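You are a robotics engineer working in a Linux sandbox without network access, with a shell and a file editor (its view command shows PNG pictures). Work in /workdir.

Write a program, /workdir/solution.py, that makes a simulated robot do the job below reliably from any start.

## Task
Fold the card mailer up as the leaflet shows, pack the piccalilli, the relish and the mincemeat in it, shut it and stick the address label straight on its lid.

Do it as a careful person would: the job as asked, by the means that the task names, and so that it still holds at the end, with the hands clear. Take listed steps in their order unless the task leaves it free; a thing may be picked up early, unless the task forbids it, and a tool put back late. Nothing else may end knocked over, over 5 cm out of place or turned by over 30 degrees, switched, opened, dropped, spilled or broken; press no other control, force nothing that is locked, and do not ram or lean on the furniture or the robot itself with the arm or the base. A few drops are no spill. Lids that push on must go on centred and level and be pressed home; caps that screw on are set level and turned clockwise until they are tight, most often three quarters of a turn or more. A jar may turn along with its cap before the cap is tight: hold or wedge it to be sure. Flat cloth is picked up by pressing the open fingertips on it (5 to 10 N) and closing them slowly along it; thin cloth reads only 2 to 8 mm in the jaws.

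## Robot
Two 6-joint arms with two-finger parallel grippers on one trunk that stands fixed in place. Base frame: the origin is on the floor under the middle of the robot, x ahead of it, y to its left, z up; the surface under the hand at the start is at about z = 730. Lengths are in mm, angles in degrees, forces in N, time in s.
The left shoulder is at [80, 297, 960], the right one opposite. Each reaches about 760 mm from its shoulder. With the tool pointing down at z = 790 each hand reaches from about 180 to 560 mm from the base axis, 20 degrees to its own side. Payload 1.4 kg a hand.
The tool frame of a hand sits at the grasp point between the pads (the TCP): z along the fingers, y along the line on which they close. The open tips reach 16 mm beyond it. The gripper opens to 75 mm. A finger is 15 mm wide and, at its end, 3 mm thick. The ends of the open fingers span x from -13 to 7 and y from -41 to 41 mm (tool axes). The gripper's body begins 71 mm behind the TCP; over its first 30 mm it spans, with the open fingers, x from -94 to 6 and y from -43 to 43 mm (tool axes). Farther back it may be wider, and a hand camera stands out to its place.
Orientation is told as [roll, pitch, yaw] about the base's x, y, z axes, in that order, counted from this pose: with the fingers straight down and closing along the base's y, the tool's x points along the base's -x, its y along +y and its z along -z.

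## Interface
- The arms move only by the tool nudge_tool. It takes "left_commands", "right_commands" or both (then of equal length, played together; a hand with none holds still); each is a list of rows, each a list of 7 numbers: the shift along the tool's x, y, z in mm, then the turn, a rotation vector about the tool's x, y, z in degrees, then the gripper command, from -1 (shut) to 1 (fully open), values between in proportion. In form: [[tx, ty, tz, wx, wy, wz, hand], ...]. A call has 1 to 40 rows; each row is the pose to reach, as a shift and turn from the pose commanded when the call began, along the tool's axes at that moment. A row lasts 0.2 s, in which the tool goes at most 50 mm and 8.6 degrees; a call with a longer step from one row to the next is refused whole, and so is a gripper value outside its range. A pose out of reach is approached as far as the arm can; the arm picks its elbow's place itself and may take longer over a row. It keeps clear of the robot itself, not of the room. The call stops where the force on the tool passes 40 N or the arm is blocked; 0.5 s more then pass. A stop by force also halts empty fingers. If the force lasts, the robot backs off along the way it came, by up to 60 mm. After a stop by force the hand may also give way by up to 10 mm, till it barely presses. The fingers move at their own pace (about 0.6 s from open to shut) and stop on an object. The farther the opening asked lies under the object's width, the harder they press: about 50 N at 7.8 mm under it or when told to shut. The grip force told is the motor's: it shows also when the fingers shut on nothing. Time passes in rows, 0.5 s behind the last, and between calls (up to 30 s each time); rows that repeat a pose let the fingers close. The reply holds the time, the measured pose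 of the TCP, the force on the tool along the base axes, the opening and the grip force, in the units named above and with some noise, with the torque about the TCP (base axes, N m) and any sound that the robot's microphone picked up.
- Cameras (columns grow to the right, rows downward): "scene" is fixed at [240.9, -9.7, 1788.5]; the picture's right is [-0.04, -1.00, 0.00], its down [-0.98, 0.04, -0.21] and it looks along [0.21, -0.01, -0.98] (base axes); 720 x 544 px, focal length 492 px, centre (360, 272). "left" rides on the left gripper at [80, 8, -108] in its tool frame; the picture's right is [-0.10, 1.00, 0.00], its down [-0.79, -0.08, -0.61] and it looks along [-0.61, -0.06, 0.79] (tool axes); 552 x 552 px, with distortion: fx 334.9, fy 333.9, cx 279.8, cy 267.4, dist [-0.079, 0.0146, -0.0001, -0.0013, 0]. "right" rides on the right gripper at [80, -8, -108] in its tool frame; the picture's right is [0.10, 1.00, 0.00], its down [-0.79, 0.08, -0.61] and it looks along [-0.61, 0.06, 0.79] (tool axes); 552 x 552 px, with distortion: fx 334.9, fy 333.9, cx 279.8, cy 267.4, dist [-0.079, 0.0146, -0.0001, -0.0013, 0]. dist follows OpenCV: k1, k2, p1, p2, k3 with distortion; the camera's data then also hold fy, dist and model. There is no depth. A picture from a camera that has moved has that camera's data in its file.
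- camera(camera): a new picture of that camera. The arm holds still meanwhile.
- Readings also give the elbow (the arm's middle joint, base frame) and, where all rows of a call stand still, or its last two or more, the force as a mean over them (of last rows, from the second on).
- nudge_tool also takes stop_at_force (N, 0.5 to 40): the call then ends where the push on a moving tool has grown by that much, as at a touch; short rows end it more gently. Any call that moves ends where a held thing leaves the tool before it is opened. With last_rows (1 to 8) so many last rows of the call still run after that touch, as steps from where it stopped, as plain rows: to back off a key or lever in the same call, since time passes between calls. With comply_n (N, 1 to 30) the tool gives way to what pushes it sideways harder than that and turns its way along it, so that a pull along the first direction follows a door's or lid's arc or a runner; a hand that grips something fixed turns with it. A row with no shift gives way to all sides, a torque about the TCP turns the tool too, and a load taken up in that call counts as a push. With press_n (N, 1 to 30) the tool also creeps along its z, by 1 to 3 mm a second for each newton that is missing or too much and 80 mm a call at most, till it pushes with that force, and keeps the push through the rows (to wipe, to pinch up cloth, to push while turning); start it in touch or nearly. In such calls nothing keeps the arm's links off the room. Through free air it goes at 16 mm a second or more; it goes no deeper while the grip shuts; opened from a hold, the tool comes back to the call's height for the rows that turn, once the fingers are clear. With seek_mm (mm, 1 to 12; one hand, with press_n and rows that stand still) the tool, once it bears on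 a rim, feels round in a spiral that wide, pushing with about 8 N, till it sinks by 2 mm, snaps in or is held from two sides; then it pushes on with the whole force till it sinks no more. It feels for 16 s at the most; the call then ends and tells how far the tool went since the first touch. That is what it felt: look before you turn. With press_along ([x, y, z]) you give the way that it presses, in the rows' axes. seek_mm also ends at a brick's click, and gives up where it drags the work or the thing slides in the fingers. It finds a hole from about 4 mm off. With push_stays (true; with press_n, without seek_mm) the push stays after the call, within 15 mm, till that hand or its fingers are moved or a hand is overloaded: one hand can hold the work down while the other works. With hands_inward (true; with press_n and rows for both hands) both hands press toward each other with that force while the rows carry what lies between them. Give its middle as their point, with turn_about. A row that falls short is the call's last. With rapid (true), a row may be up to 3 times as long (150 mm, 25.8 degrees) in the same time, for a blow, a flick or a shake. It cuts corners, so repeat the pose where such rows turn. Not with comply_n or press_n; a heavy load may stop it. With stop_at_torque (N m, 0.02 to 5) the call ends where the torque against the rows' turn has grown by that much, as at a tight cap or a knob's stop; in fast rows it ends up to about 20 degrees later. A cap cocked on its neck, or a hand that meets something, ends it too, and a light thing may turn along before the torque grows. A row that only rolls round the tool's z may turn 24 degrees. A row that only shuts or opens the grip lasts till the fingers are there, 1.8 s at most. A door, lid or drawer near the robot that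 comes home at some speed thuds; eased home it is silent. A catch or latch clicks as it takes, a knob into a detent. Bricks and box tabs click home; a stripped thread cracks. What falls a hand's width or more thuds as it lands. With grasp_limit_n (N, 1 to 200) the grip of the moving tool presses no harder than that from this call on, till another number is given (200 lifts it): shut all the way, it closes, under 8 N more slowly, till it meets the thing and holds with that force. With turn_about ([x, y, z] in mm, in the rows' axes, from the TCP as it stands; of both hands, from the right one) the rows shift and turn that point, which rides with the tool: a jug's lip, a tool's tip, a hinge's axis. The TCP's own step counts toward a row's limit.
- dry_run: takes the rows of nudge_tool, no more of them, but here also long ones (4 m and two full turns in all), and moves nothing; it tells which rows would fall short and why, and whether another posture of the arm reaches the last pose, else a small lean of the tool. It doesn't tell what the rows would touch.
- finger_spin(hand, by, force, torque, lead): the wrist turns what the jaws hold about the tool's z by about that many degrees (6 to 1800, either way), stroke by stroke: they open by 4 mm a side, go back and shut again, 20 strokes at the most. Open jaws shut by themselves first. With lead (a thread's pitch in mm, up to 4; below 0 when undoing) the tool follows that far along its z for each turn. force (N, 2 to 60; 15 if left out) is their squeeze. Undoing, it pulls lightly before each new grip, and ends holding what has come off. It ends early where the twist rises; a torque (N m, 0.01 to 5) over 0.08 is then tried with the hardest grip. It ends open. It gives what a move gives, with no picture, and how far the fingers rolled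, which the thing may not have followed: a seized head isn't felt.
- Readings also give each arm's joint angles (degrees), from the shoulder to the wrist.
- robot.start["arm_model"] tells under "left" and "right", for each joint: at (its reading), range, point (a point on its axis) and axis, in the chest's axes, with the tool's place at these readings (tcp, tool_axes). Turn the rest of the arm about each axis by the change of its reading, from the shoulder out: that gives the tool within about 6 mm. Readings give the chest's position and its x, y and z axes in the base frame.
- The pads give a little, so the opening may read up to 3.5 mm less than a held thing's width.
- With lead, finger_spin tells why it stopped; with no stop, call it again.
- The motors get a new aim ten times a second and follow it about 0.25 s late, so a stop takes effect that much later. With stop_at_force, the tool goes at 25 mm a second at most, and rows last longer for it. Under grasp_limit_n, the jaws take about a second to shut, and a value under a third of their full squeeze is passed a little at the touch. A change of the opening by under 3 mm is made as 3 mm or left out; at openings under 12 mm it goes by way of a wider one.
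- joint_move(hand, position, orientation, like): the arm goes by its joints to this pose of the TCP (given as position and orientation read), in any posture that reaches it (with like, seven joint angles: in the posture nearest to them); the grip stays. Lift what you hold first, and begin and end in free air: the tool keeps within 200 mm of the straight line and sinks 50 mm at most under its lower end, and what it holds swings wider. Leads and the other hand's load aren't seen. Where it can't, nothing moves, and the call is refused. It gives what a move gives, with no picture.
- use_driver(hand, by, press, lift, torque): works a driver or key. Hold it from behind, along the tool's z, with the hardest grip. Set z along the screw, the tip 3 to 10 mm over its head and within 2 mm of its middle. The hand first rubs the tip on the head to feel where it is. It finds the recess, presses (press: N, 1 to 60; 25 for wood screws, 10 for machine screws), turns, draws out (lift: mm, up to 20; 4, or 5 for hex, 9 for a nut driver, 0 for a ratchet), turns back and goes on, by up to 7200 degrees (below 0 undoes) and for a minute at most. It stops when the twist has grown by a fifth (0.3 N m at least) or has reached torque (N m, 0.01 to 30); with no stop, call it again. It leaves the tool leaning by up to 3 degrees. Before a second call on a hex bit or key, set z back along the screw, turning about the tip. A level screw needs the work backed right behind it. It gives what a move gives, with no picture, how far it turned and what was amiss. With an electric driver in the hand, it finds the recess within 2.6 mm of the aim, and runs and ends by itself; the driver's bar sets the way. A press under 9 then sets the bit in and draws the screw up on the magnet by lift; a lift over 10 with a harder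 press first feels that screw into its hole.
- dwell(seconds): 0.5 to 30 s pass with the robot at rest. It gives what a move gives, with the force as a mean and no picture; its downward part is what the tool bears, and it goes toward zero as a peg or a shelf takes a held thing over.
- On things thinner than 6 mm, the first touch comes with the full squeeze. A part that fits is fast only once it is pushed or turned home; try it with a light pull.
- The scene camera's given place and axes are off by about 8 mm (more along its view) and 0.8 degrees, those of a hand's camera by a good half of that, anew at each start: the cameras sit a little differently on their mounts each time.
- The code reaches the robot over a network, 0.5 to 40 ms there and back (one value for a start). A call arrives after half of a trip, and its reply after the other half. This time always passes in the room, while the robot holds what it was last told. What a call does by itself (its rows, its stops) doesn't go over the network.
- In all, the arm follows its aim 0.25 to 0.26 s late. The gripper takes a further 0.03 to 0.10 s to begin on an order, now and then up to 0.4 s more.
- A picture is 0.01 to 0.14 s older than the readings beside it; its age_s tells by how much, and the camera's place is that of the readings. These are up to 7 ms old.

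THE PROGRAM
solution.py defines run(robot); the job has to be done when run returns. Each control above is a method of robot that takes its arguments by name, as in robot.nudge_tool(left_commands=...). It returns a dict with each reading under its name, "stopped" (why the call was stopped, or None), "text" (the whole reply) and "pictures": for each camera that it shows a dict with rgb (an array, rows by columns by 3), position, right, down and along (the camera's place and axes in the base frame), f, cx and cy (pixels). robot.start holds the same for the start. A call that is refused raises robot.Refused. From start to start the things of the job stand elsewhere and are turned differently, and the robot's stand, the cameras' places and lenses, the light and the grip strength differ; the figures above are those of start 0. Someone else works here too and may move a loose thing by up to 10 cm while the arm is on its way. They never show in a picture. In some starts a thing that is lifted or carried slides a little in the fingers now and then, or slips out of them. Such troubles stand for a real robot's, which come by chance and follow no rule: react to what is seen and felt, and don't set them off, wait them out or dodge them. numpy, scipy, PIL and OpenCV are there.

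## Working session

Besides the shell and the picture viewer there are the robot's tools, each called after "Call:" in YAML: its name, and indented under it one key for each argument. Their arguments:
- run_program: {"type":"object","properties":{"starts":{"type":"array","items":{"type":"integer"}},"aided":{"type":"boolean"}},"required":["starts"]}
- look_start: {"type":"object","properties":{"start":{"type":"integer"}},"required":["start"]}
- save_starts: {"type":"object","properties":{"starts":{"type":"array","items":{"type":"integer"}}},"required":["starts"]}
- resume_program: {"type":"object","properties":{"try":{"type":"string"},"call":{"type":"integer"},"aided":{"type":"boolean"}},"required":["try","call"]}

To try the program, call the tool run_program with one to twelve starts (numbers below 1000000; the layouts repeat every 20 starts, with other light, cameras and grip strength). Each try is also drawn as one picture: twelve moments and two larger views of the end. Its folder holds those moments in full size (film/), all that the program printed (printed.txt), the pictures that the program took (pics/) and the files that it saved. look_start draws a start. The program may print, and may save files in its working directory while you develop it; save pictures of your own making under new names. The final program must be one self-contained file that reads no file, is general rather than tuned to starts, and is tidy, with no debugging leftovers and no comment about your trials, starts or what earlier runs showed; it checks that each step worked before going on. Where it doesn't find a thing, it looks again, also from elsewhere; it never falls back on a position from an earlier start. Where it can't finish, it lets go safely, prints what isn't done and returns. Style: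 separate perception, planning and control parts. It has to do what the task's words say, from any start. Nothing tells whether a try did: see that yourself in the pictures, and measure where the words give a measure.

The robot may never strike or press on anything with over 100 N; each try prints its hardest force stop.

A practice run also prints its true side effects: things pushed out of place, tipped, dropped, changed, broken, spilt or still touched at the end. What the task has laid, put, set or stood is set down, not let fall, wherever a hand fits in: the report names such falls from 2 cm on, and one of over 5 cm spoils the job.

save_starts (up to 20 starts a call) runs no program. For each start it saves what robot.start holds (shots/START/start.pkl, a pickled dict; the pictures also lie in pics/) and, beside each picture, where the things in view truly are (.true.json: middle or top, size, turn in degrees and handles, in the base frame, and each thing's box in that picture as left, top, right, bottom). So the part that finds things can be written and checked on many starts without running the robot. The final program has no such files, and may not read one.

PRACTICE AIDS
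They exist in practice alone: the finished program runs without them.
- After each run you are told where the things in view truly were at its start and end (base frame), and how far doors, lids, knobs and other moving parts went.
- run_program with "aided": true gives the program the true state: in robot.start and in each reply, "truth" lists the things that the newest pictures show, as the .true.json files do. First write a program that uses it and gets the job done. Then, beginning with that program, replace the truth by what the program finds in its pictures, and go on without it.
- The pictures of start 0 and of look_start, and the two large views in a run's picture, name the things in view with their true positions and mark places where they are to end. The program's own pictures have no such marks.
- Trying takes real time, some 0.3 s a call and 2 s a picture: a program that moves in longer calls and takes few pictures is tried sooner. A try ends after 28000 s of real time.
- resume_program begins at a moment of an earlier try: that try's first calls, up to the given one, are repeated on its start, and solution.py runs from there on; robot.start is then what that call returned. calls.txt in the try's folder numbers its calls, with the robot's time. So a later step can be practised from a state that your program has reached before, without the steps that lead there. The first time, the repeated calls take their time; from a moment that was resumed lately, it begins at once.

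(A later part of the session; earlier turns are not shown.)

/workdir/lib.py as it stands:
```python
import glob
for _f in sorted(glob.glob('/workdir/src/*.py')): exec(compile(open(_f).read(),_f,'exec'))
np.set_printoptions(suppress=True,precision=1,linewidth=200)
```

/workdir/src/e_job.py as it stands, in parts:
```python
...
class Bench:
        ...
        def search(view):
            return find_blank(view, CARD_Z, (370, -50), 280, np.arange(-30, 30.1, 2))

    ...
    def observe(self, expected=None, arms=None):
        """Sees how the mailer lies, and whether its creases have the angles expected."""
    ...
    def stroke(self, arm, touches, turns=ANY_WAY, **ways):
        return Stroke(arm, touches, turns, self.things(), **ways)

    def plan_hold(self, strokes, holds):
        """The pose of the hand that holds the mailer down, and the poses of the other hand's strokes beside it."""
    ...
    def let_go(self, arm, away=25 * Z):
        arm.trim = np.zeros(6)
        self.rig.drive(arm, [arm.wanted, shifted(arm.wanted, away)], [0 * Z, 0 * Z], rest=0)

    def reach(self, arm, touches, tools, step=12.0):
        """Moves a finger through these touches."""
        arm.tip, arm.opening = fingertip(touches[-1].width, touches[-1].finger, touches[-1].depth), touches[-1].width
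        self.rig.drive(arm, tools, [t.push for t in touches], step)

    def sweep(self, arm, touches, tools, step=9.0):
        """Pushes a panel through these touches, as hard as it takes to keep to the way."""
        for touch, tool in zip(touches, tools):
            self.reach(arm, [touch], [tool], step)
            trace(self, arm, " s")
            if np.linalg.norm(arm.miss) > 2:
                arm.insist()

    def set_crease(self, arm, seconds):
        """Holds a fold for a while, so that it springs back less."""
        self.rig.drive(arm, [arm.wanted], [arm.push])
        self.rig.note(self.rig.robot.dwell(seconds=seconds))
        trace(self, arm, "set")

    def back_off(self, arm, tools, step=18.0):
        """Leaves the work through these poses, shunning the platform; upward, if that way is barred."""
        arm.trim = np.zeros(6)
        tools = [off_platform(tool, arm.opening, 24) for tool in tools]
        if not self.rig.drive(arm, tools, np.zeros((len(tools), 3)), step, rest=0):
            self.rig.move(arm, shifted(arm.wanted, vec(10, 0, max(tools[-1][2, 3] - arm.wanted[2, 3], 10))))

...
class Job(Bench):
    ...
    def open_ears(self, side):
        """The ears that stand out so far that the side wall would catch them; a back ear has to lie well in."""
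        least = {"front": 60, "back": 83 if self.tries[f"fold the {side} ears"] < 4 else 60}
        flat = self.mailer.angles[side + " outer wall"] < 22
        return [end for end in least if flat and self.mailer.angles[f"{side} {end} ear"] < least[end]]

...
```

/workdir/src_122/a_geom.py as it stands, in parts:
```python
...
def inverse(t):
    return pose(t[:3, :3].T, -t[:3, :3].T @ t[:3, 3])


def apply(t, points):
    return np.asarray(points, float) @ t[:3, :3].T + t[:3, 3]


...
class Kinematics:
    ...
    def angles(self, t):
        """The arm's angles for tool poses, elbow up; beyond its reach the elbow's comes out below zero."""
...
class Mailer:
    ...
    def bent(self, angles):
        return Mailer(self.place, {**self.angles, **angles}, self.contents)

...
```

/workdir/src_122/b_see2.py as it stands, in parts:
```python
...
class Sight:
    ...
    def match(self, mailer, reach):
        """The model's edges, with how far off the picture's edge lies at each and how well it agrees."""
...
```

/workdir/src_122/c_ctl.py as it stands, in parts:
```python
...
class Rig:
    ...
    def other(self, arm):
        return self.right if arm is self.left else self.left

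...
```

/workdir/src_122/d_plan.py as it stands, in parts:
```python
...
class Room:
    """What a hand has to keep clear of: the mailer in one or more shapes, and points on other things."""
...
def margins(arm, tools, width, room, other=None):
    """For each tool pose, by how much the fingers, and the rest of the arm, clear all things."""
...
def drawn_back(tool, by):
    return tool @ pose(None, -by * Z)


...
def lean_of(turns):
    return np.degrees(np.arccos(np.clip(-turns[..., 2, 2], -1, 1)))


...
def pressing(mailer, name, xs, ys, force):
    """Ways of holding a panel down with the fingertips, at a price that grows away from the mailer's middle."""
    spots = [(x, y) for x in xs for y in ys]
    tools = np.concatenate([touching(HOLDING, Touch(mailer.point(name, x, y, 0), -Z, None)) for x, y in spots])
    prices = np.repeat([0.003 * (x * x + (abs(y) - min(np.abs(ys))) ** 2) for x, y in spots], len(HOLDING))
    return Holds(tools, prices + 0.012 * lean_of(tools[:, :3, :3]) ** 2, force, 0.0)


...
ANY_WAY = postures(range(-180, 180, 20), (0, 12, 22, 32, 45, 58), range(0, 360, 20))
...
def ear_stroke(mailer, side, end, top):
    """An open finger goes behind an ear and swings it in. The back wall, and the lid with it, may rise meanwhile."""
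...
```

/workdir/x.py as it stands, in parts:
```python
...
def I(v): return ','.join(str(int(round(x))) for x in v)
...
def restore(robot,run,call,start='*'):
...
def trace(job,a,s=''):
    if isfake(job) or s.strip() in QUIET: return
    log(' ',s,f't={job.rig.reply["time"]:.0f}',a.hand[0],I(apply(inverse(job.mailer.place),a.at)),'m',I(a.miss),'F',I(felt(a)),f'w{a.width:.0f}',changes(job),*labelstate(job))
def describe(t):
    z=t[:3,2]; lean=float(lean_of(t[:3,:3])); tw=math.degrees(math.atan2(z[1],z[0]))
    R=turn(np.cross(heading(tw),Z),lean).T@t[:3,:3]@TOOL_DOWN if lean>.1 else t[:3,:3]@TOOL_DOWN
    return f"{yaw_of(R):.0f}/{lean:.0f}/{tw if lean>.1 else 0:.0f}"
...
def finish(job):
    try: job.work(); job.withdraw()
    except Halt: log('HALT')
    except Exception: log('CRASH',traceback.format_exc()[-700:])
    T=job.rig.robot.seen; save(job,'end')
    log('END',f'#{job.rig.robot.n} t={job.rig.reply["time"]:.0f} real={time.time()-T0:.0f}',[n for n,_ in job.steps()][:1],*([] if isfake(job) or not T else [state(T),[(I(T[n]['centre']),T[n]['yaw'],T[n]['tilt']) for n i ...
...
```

View /workdir/v/m.png

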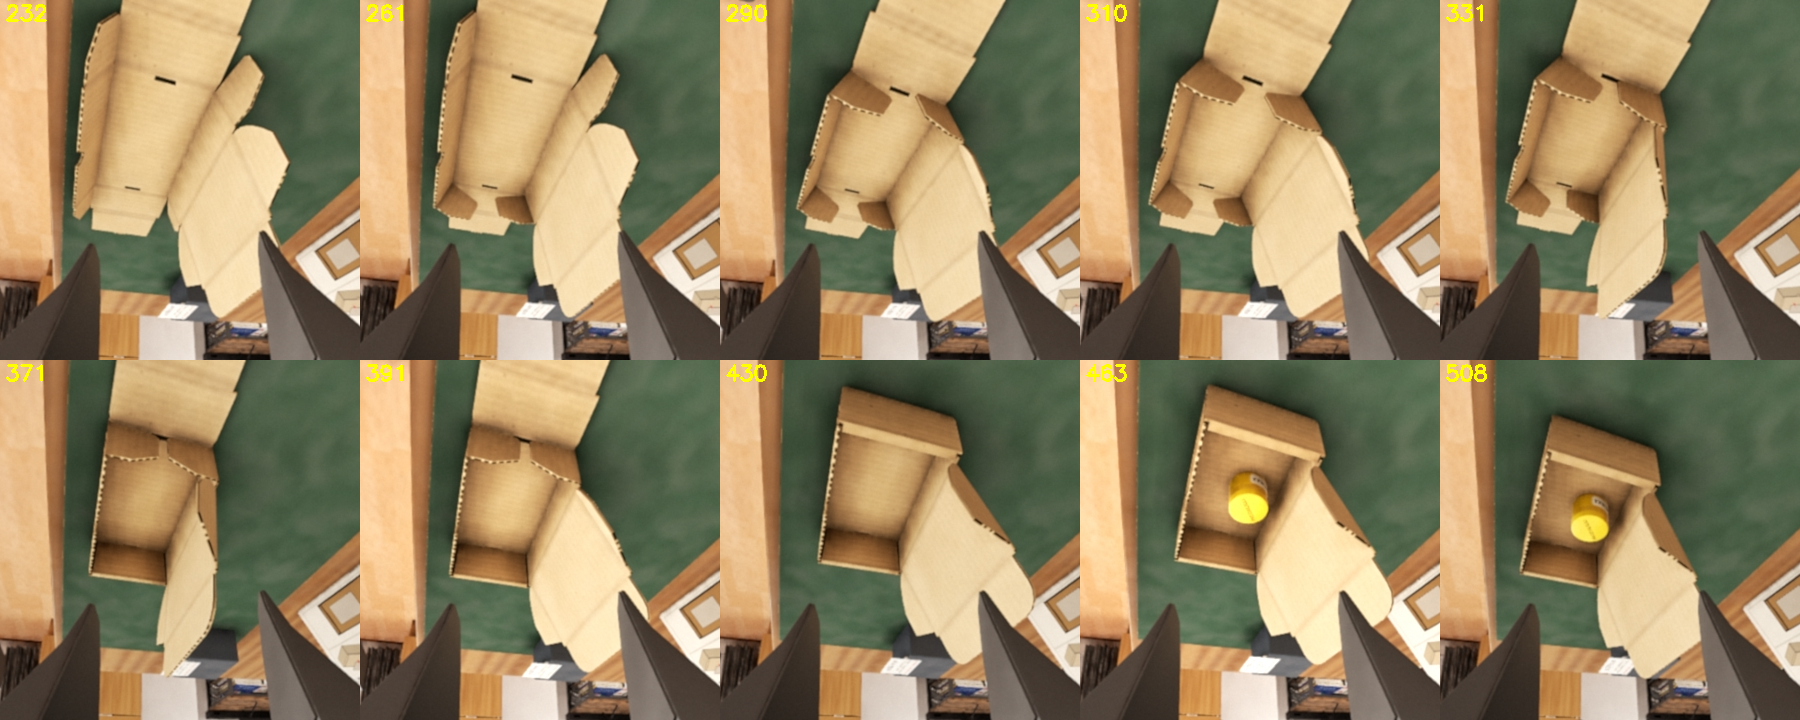

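```bash
cd /workdir && cat > t.py <<'EOF'
import glob,re
for f in sorted(glob.glob('runs/1[01-2]*_start*/log.txt')):
    if int(f[5:8])<108: continue
    s=open(f).read(); parts=re.split(r'^STEP ',s,flags=re.M)
    for i,p in enumerate(parts):
        m=re.match(r'fold the (\w+) ears #(\d+)',p)
        if not m: continue
        side=m[1][0]
        bef=re.findall(r' SEE ([^|]*)',parts[i-1]); aft=re.findall(r' SEE ([^|]*)',p)
        if not bef or not aft: continue
        g=lambda t,k:(re.findall(rf'\b{k}=(-?\d+)',t) or ['0'])[-1]
        plan=re.search(r'plan (.*)',p)[1].split('|')
        w=int(g(aft[-1],side+'lw'))-int(g(bef[-1],side+'lw'))
        mx=max([int(x) for x in re.findall(r'bw=(\d+)',p)] or [0])
        if abs(w)>2 or int(f[5:8])>=115: print(f[5:17],side,'#'+m[2],'bw',g(bef[-1],'bw'),'max',mx,'lid',g(bef[-1],'lid'),'ear',g(bef[-1],side+'be'),'WING' if abs(w)>2 else '',w,plan[0],plan[-1])
EOF
python t.py; sed -n '/^def bearing_low/,/^def /p;/^class Stroke/,/^def /p;/^def face_touch/,/^def /p' src/d_plan.py
```

```text
109_start336 r #217 bw 68 max 95 lid 0 ear -15 WING 71 l 40  -100/45/120 -60/22/60
112_start354 l #217 bw 71 max 92 lid 4 ear -18 WING 4 r 45  100/45/-100 80/22/-80
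115_start360 r #193 bw 71 max 75 lid 5 ear -17  0 l 45  -20/22/140 -80/22/80
115_start360 l #217 bw 73 max 77 lid 5 ear -18  0 r 42  100/45/-120 80/22/-100
115_start361 r #236 bw 69 max 89 lid 5 ear -16  0 l 41  -100/45/120 -80/22/80
115_start361 r #261 bw 75 max 76 lid 5 ear 76  0 l 14  -60/22/100 -80/32/100
115_start361 l #278 bw 70 max 74 lid 5 ear -16  0 r 47  20/22/-140 80/32/-80
115_start362 r #206 bw 67 max 75 lid 6 ear -13  0 l 40  -100/45/120 -80/22/80
115_start362 l #230 bw 72 max 76 lid 6 ear -13  0 r 41  100/45/-120 80/22/-80
115_start363 r #194 bw 72 max 77 lid 2 ear -22  0 l 44  -0/22/140 -80/32/80
115_start363 l #218 bw 74 max 82 lid 2 ear -23  0 r 41  100/45/-120 60/32/-80
115_start364 r #236 bw 76 max 80 lid 4 ear -32  0 l 44  -100/45/120 -80/32/80
115_start364 l #261 bw 78 max 77 lid 5 ear -32  0 r 78  100/32/-120 20/32/-20
115_start367 r #197 bw 68 max 76 lid 5 ear -15  0 l 45  -0/22/140 -80/22/80
115_start367 l #224 bw 73 max 76 lid 5 ear -16  0 r 41  100/45/-120 80/22/-80
115_start368 r #193 bw 70 max 83 lid 5 ear -18  0 l 42  -100/45/120 -60/32/80
115_start368 l #217 bw 72 max 83 lid 5 ear -18  0 r 42  100/45/-120 60/32/-80
115_start369 r #208 bw 69 max 80 lid 5 ear -16  0 l 43  -100/45/120 -60/32/80
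115_start369 l #232 bw 69 max 82 lid 5 ear -16  0 r 43  100/45/-120 60/32/-80
115_start373 r #191 bw 67 max 83 lid 6 ear -14  0 l 41  -100/45/120 -80/22/80
115_start373 r #218 bw 74 max 73 lid 5 ear 82  0 l 12  -60/22/100 -80/32/100
115_start373 l #237 bw 71 max 80 lid 5 ear -14  0 r 43  100/45/-120 60/32/-80
115_start378 r #226 bw 71 max 77 lid 5 ear -18  0 l 44  -100/45/120 -80/22/80
115_start378 l #250 bw 74 max 76 lid 5 ear -19  0 r 53  20/22/-140 60/32/-80
116_start340 r #192 bw 71 max 75 lid 4 ear -19  0 l 43  -20/22/140 -80/32/80
116_start340 l #219 bw 72 max 81 lid 4 ear -20  0 r 43  100/45/-120 60/32/-80
116_start364 r #230 bw 68 max 79 lid 5 ear -14  0 l 42  -100/45/120 -80/22/80
116_start364 r #254 bw 72 max 73 lid 5 ear 83  0 l 12  -60/22/100 -80/22/100
116_start364 l #271 bw 69 max 68 lid 5 ear -15  0 r 50  20/22/-140 80/32/-80
123_start411 r #195 bw 71 max 76 lid 5 ear -18  0 l 38  -100/45/120 -80/22/80
123_start411 l #220 bw 74 max 76 lid 5 ear -19  0 r 39  100/45/-120 80/22/-80
123_start416 r #215 bw 67 max 83 lid 5 ear -14 WING 36 l 43  -100/45/120 -80/22/80
123_start416 r #242 bw 75 max 70 lid 5 ear 69 WING -4 l 23  20/45/40 20/45/40
123_start416 l #260 bw 68 max 92 lid 5 ear -14  0 r 40  100/45/-120 80/32/-80
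123_start416 l #285 bw 82 max 93 lid 2 ear 28 WING 3 r 24  60/32/-100 80/32/-80
123_start416 l #302 bw 84 max 84 lid 2 ear 64  -1 r 16  60/32/-80 60/32/-80
123_start417 r #206 bw 67 max 76 lid 5 ear -14  0 l 44  -20/22/140 -80/22/80
123_start417 l #230 bw 72 max 77 lid 5 ear -14  0 r 40  100/45/-120 80/22/-80
class Stroke:
    """The ways in which a hand can go through a row of touches, turning by so much at most from one to the next."""

    def __init__(self, arm, touches, turns, things, upright=0.002, turning=35):
        self.arm, self.touches, self.turning = arm, touches, turning
        self.options = []
        for touch in touches:
            cost = upright * lean_of(turns) ** 2 + (touch.liking(turns) if touch.liking else 0)
            tools, cost = touching(turns, touch)[np.isfinite(cost)], cost[np.isfinite(cost)]
            room = Room([touch.mailer, *touch.other_shapes], things)
            cost = cost + strain(arm, tools, touch.width, room, touch.push)
            if touch is touches[0]:
                cost = cost + 0.3 * strain(arm, drawn_back(tools, 40), touch.width, room)
            best = np.argsort(cost)[:min(160, np.isfinite(cost).sum())]
            if not len(best):
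                raise Trouble(f"the {arm.hand} hand has no room at {np.round(touch.point)}")
            self.options.append((tools[best], cost[best]))

    def best(self, other=None):
        """The best tool pose for each touch, beside the other arm, and their cost."""
        total, came_from, before = None, [], None
        for touch, (tools, cost) in zip(self.touches, self.options):
            if other is not None:
                cost = cost + nearness(np.minimum(*(arms_margin(self.arm, poses, touch.width, other)
                                                    for poses in self.arm.straining(tools, touch.push))))
            if before is not None:
                trace = np.einsum("aij,bij->ab", before[:, :3, :3], tools[:, :3, :3])
                between = np.degrees(np.arccos(np.clip((trace - 1) / 2, -1, 1)))
                ways = total[:, None] + np.where(between <= self.turning, 0.004 * between ** 2, np.inf)
                came_from.append(ways.argmin(0))
                cost = cost + ways.min(0)
            total, before = cost, tools
        chosen = [int(total.argmin())]
        for step in came_from[::-1]:
            chosen.append(step[chosen[-1]])
        return [tools[i] for (tools, _), i in zip(self.options, chosen[::-1])], total.min() / math.sqrt(len(chosen))


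Holds = namedtuple("Holds", "tools prices force width")


def pressing(mailer, name, xs, ys, force):
def face_touch(mailer, name, flat, force=0.0, gap=0.0, **finger):
    """A touch on a panel's outer face, or so far short of it."""
    point, into = mailer.on_face(name, *flat)
    return Touch(point - gap * into, into, mailer, force * into, **finger)


def gripping(normal, along, leans, tilts=(0,)):
def bearing_low(touch, name, foot, most):
    """The touch with a liking for postures that bear far from the panel's crease and near the crease at its parent's
    foot, so that the parent does not give way instead."""
    panel, depths = PANELS[name], np.arange(16, -36, -3)
    _, low_x, _, thick = (np.interp(-depths, -FINGER_SECTIONS[:, 0], column) for column in FINGER_SECTIONS.T)
    edges = np.vstack([np.c_[x + 0 * depths, touch.finger * (touch.width / 2 + y * thick), depths]
                       for x in (low_x, 7) for y in (0, 1)])

    def cost(turns):
        tools = inverse(touch.mailer.frames[name]) @ touching(turns, touch)
        points = edges @ tools[:, :3, :3].transpose(0, 2, 1) + tools[:, None, :3, 3]
        depth = np.where(panel.covers(points.reshape(-1, 3)).reshape(len(turns), -1), points[..., 2] + THICK, -99)
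        levers = (np.abs(points[..., 0]) - foot) / np.maximum((points - panel.hinge) @ panel.outward - 4, 1)
        ratio = np.average(levers, 1, np.exp(depth - depth.max(1, keepdims=True)))
        return np.where((ratio < most) & (depth.max(1) < 9), 12 * (ratio / most) ** 4 + 0.1 * depth.max(1) ** 2, np.inf)
    return touch._replace(liking=cost)


def ear_stroke(mailer, side, end, top):
```

```bash
cd /workdir && sed -n '/STEP fold the right ears/,/STEP fold the left ears/p' runs/123_start416/log.txt | cut -c1-200; sed -n '1,/^class Stroke/p' src/d_plan.py | sed -n '1,175p'
```

```text
STEP fold the right ears #215 t=512 real=545 cpu=32
   plan l 43 |60/20/-30 |-60/32/100 -60/22/100 |-100/45/120 -80/22/80
  hold t=532 l -19,29,2 m 1,4,1 F 0,-1,-17 w0 M354,-10,740 bw=67
   s t=543 r -30,-81,18 m 1,-4,-6 F -1,1,2 w44 fw=75 rfe=118
   s t=544 r -41,-70,18 m -2,-5,-3 F -1,1,2 w44 fw=70 rfe=152
  set t=548 r -42,-66,20 m -3,-1,-1 F -1,1,2 w44 rfe=156
  off t=550 r -20,-108,66 m 4,1,-3 F -1,-1,1 w44 rfe=90
   s t=564 r 36,-85,16 m 2,-13,-7 F 1,6,-4 w44 bw=82 rbe=113 rfe=92
   s t=565 r 46,-74,9 m 2,-12,-10 F 0,5,0 w44 M366,-1,740 y-82 bw=83 rbe=104 rfe=102
  set t=569 r 44,-62,14 m 0,0,-5 F -2,3,4 w44 M366,-2,740 bw=77 fw=69 lid=3 rbe=122 rfe=124 rlw=69
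  off t=572 r 38,-122,53 m 3,-3,-5 F 0,0,1 w44 bw=75 fw=67 rbe=69 rfe=90
 SEE #242 M366,-2,740 y-82 t0 bw=75 fw=67 lbe=-14 lid=5 rbe=69 rfe=90 rlw=36 | err -1,1,0 
STEP fold the right ears #242 t=587 real=652 cpu=41
   plan l 23 |60/10/0 |20/45/40 20/45/40
  hold t=602 l -18,2,3 m 1,2,2 F 0,0,-17 w0 lid=5
   s t=612 r 37,-71,23 m 1,-1,1 F 1,1,-1 w44 bw=70 rbe=137 rlw=32
   s t=613 r 45,-63,20 m 1,0,1 F 1,1,-1 w44 bw=68 fw=68 rbe=159
  set t=618 r 45,-62,21 m 1,0,2 F 1,1,-1 w44 rbe=160
  off t=620 r 4,-96,59 m 4,2,1 F -2,-3,3 w44 rbe=93
 SEE #260 M366,-2,740 y-82 t0 bw=68 fw=67 lbe=-14 lid=5 rbe=93 rfe=90 rlw=32 | err 0,0,0 
STEP fold the left ears #260 t=633 real=710 cpu=46


# ======================================================================
# Planning
# ======================================================================

PLATFORM = Block(np.eye(4), (-200, 162), (-425, 425), (796, 856))
WRIST = vec(-44, 0, -150)
FINGER_SECTIONS = np.array([(16, -8, 7, 3.2), (4, -11, 7, 4), (-8, -16, 7, 6.5), (-20, -22, 7, 10), (-32, -32, 6, 14),
                            (-44, -48, 5, 19), (-56, -72, 4, 25), (-70, -86, 2, 28)], float)
BODY = np.array([[(-94, -43, -101), (6, 43, -71)], [(-74, -30, -196), (-14, 30, -101)],
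                 [(70, -21, -134), (105, 21, -101)], [(0, -9, -124), (72, 9, -110)]], np.float32)


def hand_blocks(tool, width):
    blocks = [Block(tool, *box.T) for box in BODY]
    for side in (-1, 1):
        for (z0, *_), (z1, x0, x1, thick) in zip(FINGER_SECTIONS[[0, 2, 4]], FINGER_SECTIONS[[1, 3, 6]]):
            blocks.append(Block(tool, (x0, x1), (side * width / 2, side * (width / 2 + thick)), (z0, z1 - 12)))
    return blocks


def finger_points(width):
    return np.array([(x, side * (width / 2 + y), z) for z, x0, x1, thick in FINGER_SECTIONS
                     for x in (x0, x1) for y in (0, thick) for side in (-1, 1)])


BODY_POINTS = np.vstack([block.edges(24) for block in hand_blocks(np.eye(4), 0)[:4]])


@lru_cache(None)
def hand_points(width):
    return np.vstack([finger_points(width), BODY_POINTS])


def platform_gap(tool, width=75.0):
    """How far the hand stays from the platform that carries the arms."""
    points = apply(tool, hand_points(width))
    gaps = PLATFORM.distance(points)
    return np.where(gaps > 0, gaps, points[:, 0] - PLATFORM.frame[0, 3] - PLATFORM.half[0]).min()


def off_platform(tool, width, gap):
    return shifted(tool, max(gap - platform_gap(tool, width), 0) * X)


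def box_distance(points, low, high):
    total = 0
    for p, a, b in zip(points, low, high):
        total = total + np.square(np.maximum(np.maximum(a - p, p - b), 0))
    return np.sqrt(total)


def room_wanted(z):
    """The clearance that a part of the hand should keep: none at the fingertips."""
    return np.clip(0.14 * (6 - z), 0, 12)


def hand_gaps(tools, width, cloud):
    """For each tool pose, by how much the fingers, and the hand's body, clear these points."""
    turns, places = tools[:, :3, :3].astype(np.float32), tools[:, :3, 3].astype(np.float32)
    near = cloud[np.linalg.norm(cloud - places.mean(0), axis=1) < 235 + np.ptp(places, axis=0).max()]
    if not len(near):
        return np.full((2, len(tools)), 99.0)
    x, y, z = np.moveaxis((near.astype(np.float32) - places[:, None]) @ turns, -1, 0)
    y = np.abs(y)
    depth, low_x, _, thick = FINGER_SECTIONS[::-1].T
    outside = np.stack([np.maximum(np.interp(z, depth, low_x) - x, x - 7) * 0.9,
                        np.maximum(width / 2 - y, y - width / 2 - np.interp(z, depth, thick)),
                        np.maximum(z - 16, -71 - z)])
    gap = np.linalg.norm(np.maximum(outside, 0), axis=0) + np.minimum(outside.max(0), 0)
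    return (gap - room_wanted(z)).min(1), np.min([box_distance((x, y, z), *ends).min(1) for ends in BODY], 0)


def ball_gaps(balls, points, radii=0.0):
    """For each set of an arm's balls, by how much it clears these points or balls."""
    squares = (np.sum(balls ** 2, -1)[..., None] + np.sum(points ** 2, -1)[..., None, :]
               - 2 * balls @ np.swapaxes(points, -1, -2))
    apart = np.sqrt(np.abs(squares))
    return (apart - Kinematics.RADII[:, None] - radii).min((1, 2))


def spread(tools, width):
    return hand_points(width) @ tools[:, :3, :3].transpose(0, 2, 1) + tools[:, None, :3, 3]


def arms_margin(arm, tools, width, other):
    """For each tool pose, by how much the arm clears the other arm."""
    balls, points, found = arm.kin.forearm(tools), spread(tools, width), []
    for theirs, hand in zip(other.arm.kin.forearm(other.tools), spread(other.tools, other.width)):
        tips, body = hand_gaps(tools, width, hand)
        found += [tips - 6, body - 15, ball_gaps(balls, hand) - 21, ball_gaps(theirs[None], points) - 21,
                  ball_gaps(balls, theirs, Kinematics.RADII) - 22]
    return np.min(found, 0)


class Room:
    """What a hand has to keep clear of: the mailer in one or more shapes, and points on other things."""

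    def __init__(self, mailers, things, without=()):
        cloud = np.vstack([mailer.cloud(without) for mailer in mailers] + [things])
        self.cloud = cloud[np.unique(np.round(cloud / 6), axis=0, return_index=True)[1]]
        self.sheets = list({(name, frame.round(1).tobytes()): (PANELS[name], inverse(frame))
                            for mailer in mailers for name, frame in mailer.frames.items() if name not in without}.values())

    def pierced(self, tools, width):
        """For each tool pose, whether a finger's shank goes through the card."""
        lines = np.array([[(x0, side * (width / 2 + 2), 6), (x1, side * (width / 2 + 6), -70)]
                          for side in (-1, 1) for x0, x1 in ((4, 2), (-7, -50))])
        found = np.zeros((len(tools), len(lines)), bool)
        for panel, back in self.sheets:
            local = back @ tools
            a, b = np.einsum("nij,lkj->knli", local[:, :3, :3], lines) + local[:, None, :3, 3] + Z * THICK / 2
            through = a[..., 2] * b[..., 2] < 0
            a, b = a[through], b[through]
            found[through] |= panel.covers(a + (b - a) * a[:, 2:] / (a - b)[:, 2:])
        return found.any(1)


def margins(arm, tools, width, room, other=None):
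    """For each tool pose, by how much the fingers, and the rest of the arm, clear all things."""
    depths, points, balls = hand_points(width)[:, 2], spread(tools, width), arm.kin.forearm(tools)
    above = points[..., 2] - BOARD_Z - room_wanted(depths)
    fingers, body = hand_gaps(tools, width, room.cloud)
    fingers = np.minimum(fingers, above[:, depths > -60].min(1)) - 8 * room.pierced(tools, width)
    rest = [body - 12, above[:, depths <= -60].min(1), PLATFORM.distance(points).min(1) - 8,
            (PLATFORM.distance(balls) - Kinematics.RADII).min(1) - 14, ball_gaps(balls, room.cloud[::5]) - 16]
    if other is not None:
        rest.append(arms_margin(arm, tools, width, other))
    return np.array([fingers, np.min(rest, 0)])


def nearness(margin):
    return np.where(margin < -8, np.inf, 0.1 * np.maximum(10 - margin, 0) ** 2)


def strain(arm, tools, width, room, push=0 * Z, care=0.0):
    """What speaks against each tool pose: nearness to things and to the joints' limits."""
    slack = arm.cal.slack(arm.kin.solve(tools))
    cost = np.where(slack < 1.5, np.inf, 0.05 * np.maximum(20 - slack, 0) ** 2 + 15 * np.maximum(4 - slack, 0))
    able = np.flatnonzero(np.isfinite(cost))
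    for part in np.array_split(able, len(able) // 100 + 1) if len(able) else ():
        fingers, rest = margins(arm, tools[part], width, room)
        rest = np.minimum(rest, PLATFORM.distance(spread(arm.straining(tools[part], push)[1], width)).min(1) - 12)
        cost[part] += 1.5 * np.maximum(care - fingers, 0) ** 2 + nearness(rest)
    return cost


def drawn_back(tool, by):
    return tool @ pose(None, -by * Z)


def postures(spins, leans, headings):
    """All these ways of holding the hand."""
    return np.array([tool_axes(spin, lean, toward) for spin in spins for lean in leans
                     for toward in (headings if lean else headings[:1])])


def lean_of(turns):
    return np.degrees(np.arccos(np.clip(-turns[..., 2, 2], -1, 1)))


def fingertip(width, finger, depth=0.0):
    """The middle of one finger (1 or -1), or of both together (0), so far back from its end, in the tool's frame."""
    return vec(0, finger * (width / 2 + 1.6), 16 - depth)


Stance = namedtuple("Stance", "arm tools width")
Touch = namedtuple("Touch", "point into mailer push width finger depth liking other_shapes",
                   defaults=(0 * Z, 0.0, 0, 0.0, None, ()))


def tip_first(finger, into, beyond=0 * Z, most=0.0):
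    """A liking for postures in which a finger meets a face with its end: its shank leans away from the face, or out
    beyond its edge."""
```

```bash
cd /workdir && grep -n "^ANY_WAY" -A1 src/d_plan.py; cat > t.py <<'EOF'
from x import *
for run,call,st,side in ((123,215,'416','right'),(123,206,'417','right'),(123,260,'416','left'),(115,278,'361','left')):
    job=restore(None,run,call,st); arm=job.rig.arms[side]; holder=job.rig.other(arm); m=job.mailer
    for maxlean in (50,35):
        strokes=[ear_stroke(m,side,end,155 if end=='back' else 150) for end in ('front','back')]
        holds = pressing(m, "base", (-20, 0, 20), holder.side * vec(0, 25, 50), 16)
        turns=ANY_WAY[lean_of(ANY_WAY)<maxlean]
        try: hold,paths=job.plan_hold([job.stroke(arm,strokes[0]),job.stroke(arm,strokes[1],turns)],holds)
        except Trouble as e: print(e); continue
        for t,p in zip(strokes[1],paths[1]):
            print('     ',round(t.mailer.angles[side+' back ear']),I(apply(inverse(m.place),t.point)),describe(p),'like',t.liking(p[None,:3,:3]).round(1),[margins(arm,p[None],44.,Room([t.mailer.bent({'back wall':b})],np.zeros((0,3)),[n for n in PANELS if 'lid' not in n and 'tuck' not in n])).ravel().round(0).tolist() for b in (70,80,90)])
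EOF
OMP_NUM_THREADS=1 python t.py
```

```text
428:ANY_WAY = postures(range(-180, 180, 20), (0, 12, 22, 32, 45, 58), range(0, 360, 20))
429-HOLDING = postures(range(-180, 180, 30), (0, 10, 20, 30, 40), range(0, 360, 30))
   plan l 43 |60/20/-30 |-60/32/100 -60/22/100 |-100/45/120 -80/22/80
      -14 81,-111,14 -100/45/120 like [0.4] [[9.0, 7.0], [9.0, 7.0], [9.0, 7.0]]
      -14 63,-116,14 -100/45/120 like [0.4] [[9.0, 7.0], [9.0, 7.0], [9.0, 7.0]]
      10 51,-117,16 -100/45/120 like [1.8] [[11.0, 10.0], [11.0, 10.0], [11.0, 10.0]]
      35 40,-113,18 -80/32/100 like [4.6] [[14.0, 19.0], [15.0, 20.0], [15.0, 3.0]]
      59 31,-104,19 -80/32/80 like [2.3] [[9.0, 26.0], [9.0, 19.0], [9.0, 13.0]]
      83 28,-93,21 -80/45/100 like [1.9] [[15.0, 8.0], [13.0, 8.0], [13.0, 8.0]]
      107 30,-80,22 -80/45/100 like [1.5] [[10.0, 10.0], [1.0, 6.0], [2.0, 8.0]]
      131 36,-69,21 -80/32/100 like [1.] [[-2.0, 4.0], [-15.0, -12.0], [-24.0, -12.0]]
      155 46,-61,18 -80/22/80 like [0.9] [[-3.0, 2.0], [-17.0, -12.0], [-17.0, -12.0]]
   plan l 52 |-120/20/-90 |-60/12/0 -60/22/80 |-0/22/140 -80/32/80
      -14 81,-111,14 -0/22/140 like [7.] [[1.0, 15.0], [1.0, 16.0], [1.0, 16.0]]
      -14 63,-116,14 0/22/160 like [5.4] [[2.0, 4.0], [6.0, 16.0], [6.0, 10.0]]
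      10 51,-117,16 -20/32/140 like [3.1] [[3.0, 5.0], [5.0, 22.0], [5.0, 19.0]]
      35 40,-113,18 -40/32/120 like [2.4] [[-1.0, 5.0], [6.0, 10.0], [7.0, 19.0]]
      59 31,-104,19 -60/32/100 like [1.8] [[9.0, 18.0], [3.0, 8.0], [6.0, 11.0]]
      83 28,-93,21 -80/32/80 like [1.4] [[11.0, 28.0], [11.0, 16.0], [-1.0, 4.0]]
      107 30,-80,22 -80/32/40 like [0.7] [[2.0, 32.0], [2.0, 32.0], [2.0, 19.0]]
      131 36,-69,21 -80/32/80 like [0.8] [[13.0, 19.0], [-2.0, 4.0], [-16.0, -12.0]]
      155 46,-61,18 -80/32/80 like [1.4] [[-0.0, 5.0], [-14.0, -9.0], [-18.0, -12.0]]
   plan l 44 |60/20/-60 |-60/22/80 -20/22/80 |-20/22/140 -80/22/80
      -13 79,-112,14 -20/22/140 like [9.2] [[6.0, 12.0], [6.0, 8.0], [6.0, 6.0]]
      -13 63,-116,14 -20/32/140 like [5.3] [[3.0, 12.0], [3.0, 16.0], [3.0, 16.0]]
      11 51,-117,16 -20/32/140 like [3.1] [[0.0, 3.0], [5.0, 19.0], [5.0, 18.0]]
      35 39,-113,18 -40/32/100 like [2.1] [[-0.0, 19.0], [-0.0, 11.0], [-0.0, 15.0]]
      59 31,-104,19 -60/32/100 like [1.8] [[9.0, 20.0], [4.0, 9.0], [5.0, 9.0]]
      83 28,-92,21 -80/45/100 like [1.9] [[15.0, 8.0], [14.0, 8.0], [13.0, 8.0]]
      107 30,-80,22 -80/45/100 like [1.5] [[12.0, 10.0], [2.0, 7.0], [2.0, 7.0]]
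      131 36,-69,21 -80/32/100 like [1.] [[1.0, 6.0], [-14.0, -10.0], [-18.0, -12.0]]
      155 46,-61,18 -80/22/80 like [0.9] [[-1.0, 4.0], [-16.0, -10.0], [-19.0, -12.0]]
   plan l 45 |-120/20/-90 |-60/12/40 -60/22/60 |-20/22/140 -60/32/80
      -13 79,-112,14 -20/22/140 like [9.2] [[6.0, 12.0], [6.0, 8.0], [6.0, 6.0]]
      -13 63,-116,14 -20/32/140 like [5.3] [[3.0, 12.0], [3.0, 16.0], [3.0, 16.0]]
      11 51,-117,16 -20/32/140 like [3.1] [[0.0, 3.0], [5.0, 19.0], [5.0, 18.0]]
      35 39,-113,18 -40/32/100 like [2.1] [[-0.0, 19.0], [-0.0, 11.0], [-0.0, 15.0]]
      59 31,-104,19 -60/32/80 like [1.6] [[2.0, 24.0], [2.0, 20.0], [2.0, 10.0]]
      83 28,-92,21 -60/32/60 like [0.8] [[-1.0, 30.0], [-1.0, 29.0], [-1.0, 15.0]]
      107 30,-80,22 -60/32/40 like [0.4] [[-0.0, 42.0], [-0.0, 29.0], [-0.0, 14.0]]
      131 36,-69,21 -60/32/80 like [0.6] [[5.0, 11.0], [-7.0, -1.0], [-19.0, -12.0]]
      155 46,-61,18 -60/32/80 like [3.5] [[-6.0, -0.0], [-17.0, -12.0], [-20.0, -12.0]]
   plan r 40 |0/20/30 |60/22/-20 60/22/-60 |100/45/-120 80/32/-80
      -13 80,112,14 100/45/-120 like [0.3] [[9.0, 7.0], [9.0, 7.0], [9.0, 7.0]]
      -13 63,116,14 100/45/-120 like [0.3] [[9.0, 7.0], [9.0, 7.0], [9.0, 7.0]]
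      11 51,117,16 80/32/-100 like [8.2] [[13.0, 17.0], [14.0, 13.0], [14.0, 7.0]]
      35 40,113,18 80/32/-80 like [3.9] [[7.0, 24.0], [7.0, 18.0], [7.0, 20.0]]
      59 31,104,19 80/32/-80 like [2.1] [[9.0, 26.0], [9.0, 15.0], [8.0, 12.0]]
      83 28,93,21 80/45/-100 like [1.8] [[13.0, 8.0], [9.0, 8.0], [11.0, 8.0]]
      107 30,80,22 80/45/-100 like [1.4] [[2.0, 7.0], [-2.0, 2.0], [1.0, 6.0]]
      131 36,69,21 80/32/-80 like [0.8] [[6.0, 11.0], [-9.0, -3.0], [-19.0, -12.0]]
      155 46,61,18 80/32/-80 like [2.2] [[-8.0, -2.0], [-19.0, -12.0], [-14.0, -12.0]]
   plan r 43 |0/20/30 |60/22/-20 60/22/-60 |20/22/-140 80/32/-80
      -13 80,112,14 20/22/-140 like [7.2] [[6.0, 16.0], [6.0, 6.0], [6.0, 9.0]]
      -13 63,116,14 20/22/-140 like [7.2] [[0.0, 1.0], [6.0, 18.0], [6.0, 6.0]]
      11 51,117,16 40/32/-120 like [3.6] [[3.0, 6.0], [5.0, 20.0], [5.0, 16.0]]
      35 40,113,18 40/32/-100 like [2.] [[-0.0, 13.0], [-0.0, 9.0], [-0.0, 17.0]]
      59 31,104,19 60/32/-80 like [1.5] [[2.0, 24.0], [2.0, 15.0], [2.0, 7.0]]
      83 28,93,21 80/32/-40 like [1.] [[-1.0, 30.0], [-1.0, 30.0], [-1.0, 19.0]]
      107 30,80,22 80/32/-40 like [0.6] [[2.0, 32.0], [2.0, 31.0], [2.0, 15.0]]
      131 36,69,21 80/32/-80 like [0.8] [[6.0, 11.0], [-9.0, -3.0], [-19.0, -12.0]]
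      155 46,61,18 80/32/-80 like [2.2] [[-8.0, -2.0], [-19.0, -12.0], [-14.0, -12.0]]
   plan r 47 |0/20/30 |60/22/0 60/22/-60 |20/22/-140 80/32/-80
      -16 79,111,14 20/22/-140 like [8.1] [[6.0, 13.0], [6.0, 8.0], [6.0, 7.0]]
      -16 65,115,14 20/22/-160 like [6.5] [[2.0, 2.0], [12.0, 9.0], [12.0, 3.0]]
      8 52,117,16 40/22/-140 like [5.3] [[-7.0, -7.0], [6.0, 8.0], [14.0, 4.0]]
      33 41,113,18 60/22/-80 like [4.6] [[5.0, 15.0], [-3.0, 3.0], [2.0, 4.0]]
      57 32,105,19 80/22/-80 like [2.5] [[12.0, 22.0], [0.0, 6.0], [-3.0, -1.0]]
      82 28,93,21 80/32/-40 like [1.] [[-1.0, 30.0], [-1.0, 30.0], [-1.0, 21.0]]
      106 30,81,22 80/32/-40 like [0.6] [[1.0, 32.0], [1.0, 32.0], [1.0, 17.0]]
      131 36,69,22 80/32/-80 like [0.8] [[8.0, 13.0], [-7.0, -1.0], [-17.0, -12.0]]
      155 46,61,18 80/32/-80 like [2.2] [[-6.0, -0.0], [-18.0, -12.0], [-15.0, -12.0]]
   plan r 47 |0/20/30 |60/22/0 60/22/-60 |20/22/-140 80/32/-80
      -16 79,111,14 20/22/-140 like [8.1] [[6.0, 13.0], [6.0, 8.0], [6.0, 7.0]]
      -16 65,115,14 20/22/-160 like [6.5] [[2.0, 2.0], [12.0, 9.0], [12.0, 3.0]]
      8 52,117,16 40/22/-140 like [5.3] [[-7.0, -7.0], [6.0, 8.0], [14.0, 4.0]]
      33 41,113,18 60/22/-80 like [4.6] [[5.0, 15.0], [-3.0, 3.0], [2.0, 4.0]]
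      57 32,105,19 80/22/-80 like [2.5] [[12.0, 22.0], [0.0, 6.0], [-3.0, -1.0]]
      82 28,93,21 80/32/-40 like [1.] [[-1.0, 30.0], [-1.0, 30.0], [-1.0, 21.0]]
      106 30,81,22 80/32/-40 like [0.6] [[1.0, 32.0], [1.0, 32.0], [1.0, 17.0]]
      131 36,69,22 80/32/-80 like [0.8] [[8.0, 13.0], [-7.0, -1.0], [-17.0, -12.0]]
      155 46,61,18 80/32/-80 like [2.2] [[-6.0, -0.0], [-18.0, -12.0], [-15.0, -12.0]]
```

```bash
cd /workdir && sed -n '/STEP fold the left ears/,/STEP right the/p' runs/123_start416/log.txt | cut -c1-150 | head -32; cat > solution.py <<'EOF'
import sys; sys.path.insert(0,'/workdir')
from x import *
MAXLEAN,UNLOAD=35,False
def fold_ears(self, side):
    arm = self.rig.arms[side]
    holder, mailer = self.rig.other(arm), self.mailer
    ends = self.open_ears(side)
    strokes = [ear_stroke(mailer, side, end, 155 if end == "back" else 150) for end in ends]
    holds = pressing(mailer, "base", (-20, 0, 20), holder.side * vec(0, 25, 50), 16)
    hold, paths = self.plan_hold([self.stroke(arm, touches, ANY_WAY[lean_of(ANY_WAY)<MAXLEAN]) for touches in strokes], holds)
    self.hold(holder, hold, 16)
    for end, touches, tools in zip(ends, strokes, paths):
        self.go(arm, drawn_back(tools[0], 50), 44)
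        self.reach(arm, touches[:1], tools[:1])
        if end=='front': self.reach(arm, touches[1:-2], tools[1:-2], 9)
        else:
            for t,p in zip(touches[1:-2], tools[1:-2]): self.reach(arm,[t],[p],9); trace(self,arm,describe(p))
        self.sweep(arm, touches[-2:], tools[-2:])
        self.set_crease(arm, 3)
        self.back_off(arm, tools[-2:-4:-1] + [drawn_back(tools[-3], 50)])
        trace(self, arm, "off")
        self.mailer = self.mailer.bent({f"{side} {end} ear": 88})
    self.let_go(holder)
    self.observe({f"{side} {end} ear": 85 for end in ends})
Job.fold_ears=fold_ears
def run(robot):
    HALT.update({'right the back wall','fold the right wall','fold the left wall',('*',2)})
    finish(restore(robot,123,215,'416'))
EOF
```

```text
STEP fold the left ears #260 t=633 real=710 cpu=46
   plan r 40 |0/20/30 |60/22/-20 60/22/-60 |100/45/-120 80/32/-80
  hold t=648 r -22,-23,1 m -2,1,-1 F 0,-1,-15 w0 
   s t=659 l -32,80,23 m -2,3,-1 F 0,-2,0 w44 fw=73 lfe=121
   s t=660 l -39,64,22 m 0,-2,0 F -1,-1,0 w44 fw=72 lfe=155
  set t=665 l -39,64,22 m 0,-2,0 F -1,-1,0 w44 
  off t=666 l -33,107,68 m 2,-1,0 F -1,1,1 w44 lfe=90
   s t=679 l 58,90,22 m 21,22,-1 F 0,-9,-6 w44 bw=88 lbe=28 lid=2
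   s t=680 l 66,75,16 m 20,15,-3 F -1,-12,-6 w44 M370,-7,740 y-85 bw=91 llw=5
  set t=684 l 66,74,16 m 20,15,-3 F -4,-12,-2 w44 bw=92 lid=-2
  off t=686 l 44,120,52 m 5,2,-6 F -1,1,2 w44 M365,-5,740 y-82 bw=88
 SEE #285 M361,-19,741 y-82 t0 bw=82 fw=72 lbe=28 lfe=89 lid=2 rbe=93 rfe=90 rlw=32 | err 0,-1,0 
STEP fold the left ears #285 t=700 real=800 cpu=54
   plan r 24 |-60/20/30 |60/32/-100 80/32/-80
  hold t=715 r -23,1,0 m -3,0,-1 F 0,-1,-15 w0 M361,-20,740 bw=82 lfe=89 lid=2
   s t=727 l 33,98,7 m -4,25,-16 F 0,-6,-3 w44 M365,-23,740 y-85 bw=88 lbe=76 lid=3
   s t=728 l 38,79,8 m -8,16,-11 F 3,-10,-3 w44 M370,-25,740 y-87 bw=93 lbe=104 llw=6 lid=4
  set t=733 l 42,72,9 m -3,9,-10 F 3,-13,-3 w44 M371,-27,741 y-89 bw=90 lbe=113 lfe=95 llw=15 lid=3
  off t=735 l 45,119,56 m 5,0,-2 F -1,1,1 w44 M371,-27,740 bw=86 lbe=64 lfe=90 llw=3 lid=2
 SEE #302 M365,-29,740 y-88 t0 bw=84 fw=68 lbe=64 lfe=90 llw=3 lid=2 rbe=93 rfe=90 rlw=32 | err -1,0,0 
STEP fold the left ears #302 t=750 real=861 cpu=60
   plan r 16 |-60/20/30 |60/32/-80 60/32/-80
  hold t=764 r -24,1,0 m -4,1,-1 F 0,-1,-15 w0 M365,-29,740 y-88 bw=84 fw=68
   s t=773 l 37,72,21 m 1,2,-1 F 0,-1,0 w44 bw=75 lbe=133
   s t=774 l 44,66,19 m 0,3,0 F 1,-2,0 w44 bw=73 lbe=158 llw=2
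  set t=779 l 44,65,19 m 1,2,-1 F 1,-2,0 w44 bw=72 lbe=160
  off t=780 l 28,108,65 m 3,-1,-1 F -1,2,2 w44 lbe=93
 SEE #318 M364,-29,740 y-88 t0 bw=72 fw=67 lbe=93 lfe=90 llw=2 lid=2 rbe=93 rfe=90 rlw=32 | err 0,0,0 
STEP right the back wall #318 t=795 real=915 cpu=66
```

Call:
resume_program:
  try: "123_start416"
  call: 215
  aided: true

```text
start 416: the program ran to its end; ended at 648 s after 59 calls; force stops 0; side effects: none; picture: runs/125_start416/film.png
truly, at the start (base frame, mm): card mailer middle [285.0, -53.0, 740.0], turned -90.0 degrees; piccalilli middle [245.0, 297.0, 758.0], turned 142.0 degrees; card mailer inside top [289.0, -53.0, 742.0], turned -90.0 degrees; relish middle [209.0, 186.0, 758.0], turned 102.0 degrees; mincemeat middle [515.0, 282.0, 758.0], turned 1.0 degrees; address label middle [399.0, -389.0, 814.0], turned -90.0 degrees; card mailer left inner wall middle [287.0, 123.0, 740.0], turned to -0.0 degrees (shut 90.0, open 0.0); card mailer left wall top middle [286.0, 94.0, 740.0], turned to -0.0 degrees (shut 90.0, open 0.0); card mailer right back ear middle [361.0, -164.0, 740.0], turned to 0.0 degrees (shut 90.0, open 0.0); card mailer right outer wall middle [285.0, -171.0, 740.0], turned to 0.0 degrees (shut 90.0, open 0.0); card mailer left outer wall middle [286.0, 64.0, 740.0], turned to 0.0 degrees (shut 90.0, open 0.0); card mailer back wall middle [364.0, -54.0, 740.0], turned to -0.0 degrees (shut 90.0, open 0.0); parcel project board middle [352.0, -54.0, 734.0], turned -90.0 degrees; card mailer right wall top middle [284.0, -201.0, 740.0], turned to -0.0 degrees (shut 90.0, open 0.0); card mailer left back ear middle [363.0, 56.0, 740.0], turned to 0.0 degrees (shut 90.0, open 0.0);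 card mailer right inner wall middle [284.0, -230.0, 740.0], turned to -0.0 degrees (shut 90.0, open 0.0)
truly, at the end (base frame, mm): card mailer middle [354.0, -10.0, 740.0], turned -91.0 degrees; piccalilli middle [245.0, 297.0, 758.0], turned 142.0 degrees; card mailer inside top [358.0, -10.0, 742.0], turned -91.0 degrees; relish middle [340.0, 322.0, 758.0], turned 132.0 degrees; mincemeat middle [515.0, 282.0, 758.0], turned 1.0 degrees; address label middle [399.0, -389.0, 814.0], turned -90.0 degrees; card mailer right lid wing middle [435.0, -109.0, 840.0], turned to -0.0 degrees (shut 90.0, open 0.0); card mailer left lid wing middle [437.0, 88.0, 840.0], turned to -0.6 degrees (shut 90.0, open 0.0); card mailer tuck flap middle [453.0, -11.0, 909.0], turned to 0.9 degrees (shut 90.0, open 0.0); card mailer right front ear middle [313.0, -102.0, 772.0], turned to 76.6 degrees (shut 90.0, open 0.0); card mailer left front ear middle [315.0, 78.0, 772.0], turned to 88.5 degrees (shut 90.0, open 0.0); card mailer left back ear middle [394.0, 79.0, 772.0], turned to 85.7 degrees (shut 90.0, open 0.0); card mailer right back ear middle [392.0, -97.0, 772.0], turned to 90.5 degrees (shut 90.0, open 0.0); card mailer lid middle [435.0, -11.0, 839.0], turned to 5.3 degrees (shut 90.0, open 0.0); card mailer right wall top middle [353.0, -157.0, 741.0], turned to -0.0 degrees (shut 90.0, open 0.0); card mailer right inner wall middle [352.0, -186.0, 741.0], turned to 0.1 degrees (shut 90.0, open 0.0)
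truly, parts that move: card mailer left inner wall turns from 90 (shut) to 0 (open) degrees: -0 at the start, -0 to 0.6 on the way, 0.2 at the end; card mailer left wall top turns from 90 (shut) to 0 (open) degrees: -0 at the start, -0.4 to 0.6 on the way, 0.1 at the end; card mailer right back ear turns from 90 (shut) to 0 (open) degrees: 0 at the start, -32.5 to 156.4 on the way, 90.5 at the end; card mailer right outer wall turns from 90 (shut) to 0 (open) degrees: 0 at the start, 0 to 0.2 on the way, 0 at the end; card mailer left outer wall turns from 90 (shut) to 0 (open) degrees: 0 at the start, -0.4 to 1.2 on the way, -0 at the end; card mailer back wall turns from 90 (shut) to 0 (open) degrees: -0 at the start, -0 to 150 on the way, 70.5 at the end; card mailer right wall top turns from 90 (shut) to 0 (open) degrees: -0 at the start, -0.1 to -0 on the way, -0 at the end; card mailer left back ear turns from 90 (shut) to 0 (open) degrees: 0 at the start, -14.2 to 146.9 on the way, 85.7 at the end
```

```bash
cd /workdir; cat $(ls -d runs/* | tail -1)/log.txt | cut -c1-150
```

```text
STEP fold the right ears #215 t=512 real=494 cpu=1
   plan l 52 |-120/20/-90 |-60/12/0 -60/22/80 |-0/22/140 -80/32/80
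  hold t=523 l 0,52,4 m 0,2,1 F 0,0,-17 w0 M354,-10,740 y-90 t0 bw=67 fw=65 lbe=-14 lid=5
   s t=535 r -28,-78,24 m 3,0,0 F -1,1,0 w44 fw=72 rbe=-14 rfe=119
   s t=536 r -43,-68,19 m -3,-2,-2 F -1,1,0 w44 fw=69 rfe=155
  set t=541 r -43,-67,19 m -4,-2,-2 F -1,0,1 w44 rfe=158
  off t=542 r -24,-108,68 m 7,1,-1 F -1,-1,1 w44 rfe=91
  0/22/160 t=552 r 75,-114,16 m 4,0,4 F -1,0,-1 w44 
  -20/32/140 t=554 r 61,-122,9 m 3,-4,-6 F 0,1,1 w44 bw=73
  -40/32/120 t=555 r 42,-122,11 m -3,-5,-5 F 0,1,0 w44 y-91 bw=79 rbe=30
  -60/32/100 t=557 r 34,-113,13 m -1,-3,-5 F 0,1,0 w44 rbe=49
  -80/32/80 t=558 r 27,-100,19 m -2,-1,-2 F 1,1,-1 w44 rbe=77
  -80/32/40 t=560 r 14,-90,21 m -15,-4,-2 F 9,10,-13 w44 rbe=96
   s t=562 r 43,-73,25 m 9,-1,3 F -1,1,0 w44 bw=68 rbe=138
   s t=563 r 45,-64,19 m 0,-2,0 F 1,2,-2 w44 rbe=156
  set t=567 r 45,-64,19 m 0,-2,0 F 1,2,-2 w44 
  off t=569 r 14,-102,69 m 6,2,4 F -2,-2,1 w44 fw=63 rbe=91 rfe=77
 SEE #244 M354,-10,740 y-91 t0 bw=68 fw=65 lbe=-14 lid=5 rbe=91 rfe=77 | err -1,0,0 
STEP fold the left ears #244 t=580 real=595 cpu=9
   plan r 49 |60/20/60 |60/22/-60 60/22/-80 |40/32/-120 20/32/-20
  hold t=594 r -22,-25,2 m -2,0,-1 F 0,0,-16 w0 fw=65
   s t=606 l -32,81,23 m -2,3,-1 F 0,-2,-1 w44 fw=73 lfe=121
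   s t=607 l -38,65,21 m 1,-1,-1 F -1,-1,0 w44 fw=70 lfe=152
  set t=611 l -39,64,21 m 1,-2,0 F -1,-1,0 w44 fw=69 lfe=153
  off t=613 l -34,104,69 m 4,-3,0 F -1,1,1 w44 lfe=89
  40/32/-120 t=621 l 78,113,12 m 9,-2,-1 F -1,1,0 w44 
  40/32/-120 t=622 l 64,116,13 m 5,-2,-1 F -1,1,0 w44 bw=78 lbe=-2
  40/32/-100 t=623 l 49,120,18 m 3,3,2 F -1,-1,-1 w44 bw=85 lbe=22
  60/32/-80 t=625 l 38,116,19 m 3,5,1 F 0,-3,-2 w44 y-90 bw=86 lbe=43 lfe=88 rbe=90
  60/32/-40 t=626 l 32,107,25 m 3,7,4 F 4,-7,-7 w44 lbe=63
  60/32/-20 t=627 l 30,84,27 m 2,-2,4 F 1,-2,-2 w44 bw=83 lbe=113
   s t=629 l 42,71,28 m 7,0,5 F 1,-2,-2 w44 bw=75 lbe=140
   s t=630 l 33,60,17 m -11,-2,-2 F 3,-2,-3 w44 bw=71 lbe=147
  set t=635 l 32,60,17 m -11,-2,-2 F 5,-2,-4 w44 y-91 lbe=146
  off t=638 l 8,94,69 m 5,-1,3 F -1,1,0 w44 bw=70 lbe=86
 SEE #274 M354,-10,740 y-91 t0 bw=71 fw=69 lbe=86 lfe=88 lid=5 rbe=90 rfe=77 | err -1,0,0 
STEP right the back wall #274 t=648 real=691 cpu=16
HALT
END #274 t=648 real=691 ['right the back wall'] M354,-10,740 y-91 t0 bw=70 fw=69 lbe=86 lfe=88 lid=5 rbe=90 rfe=77 [('245,297,758', 142.0, 0), ('340,3
```

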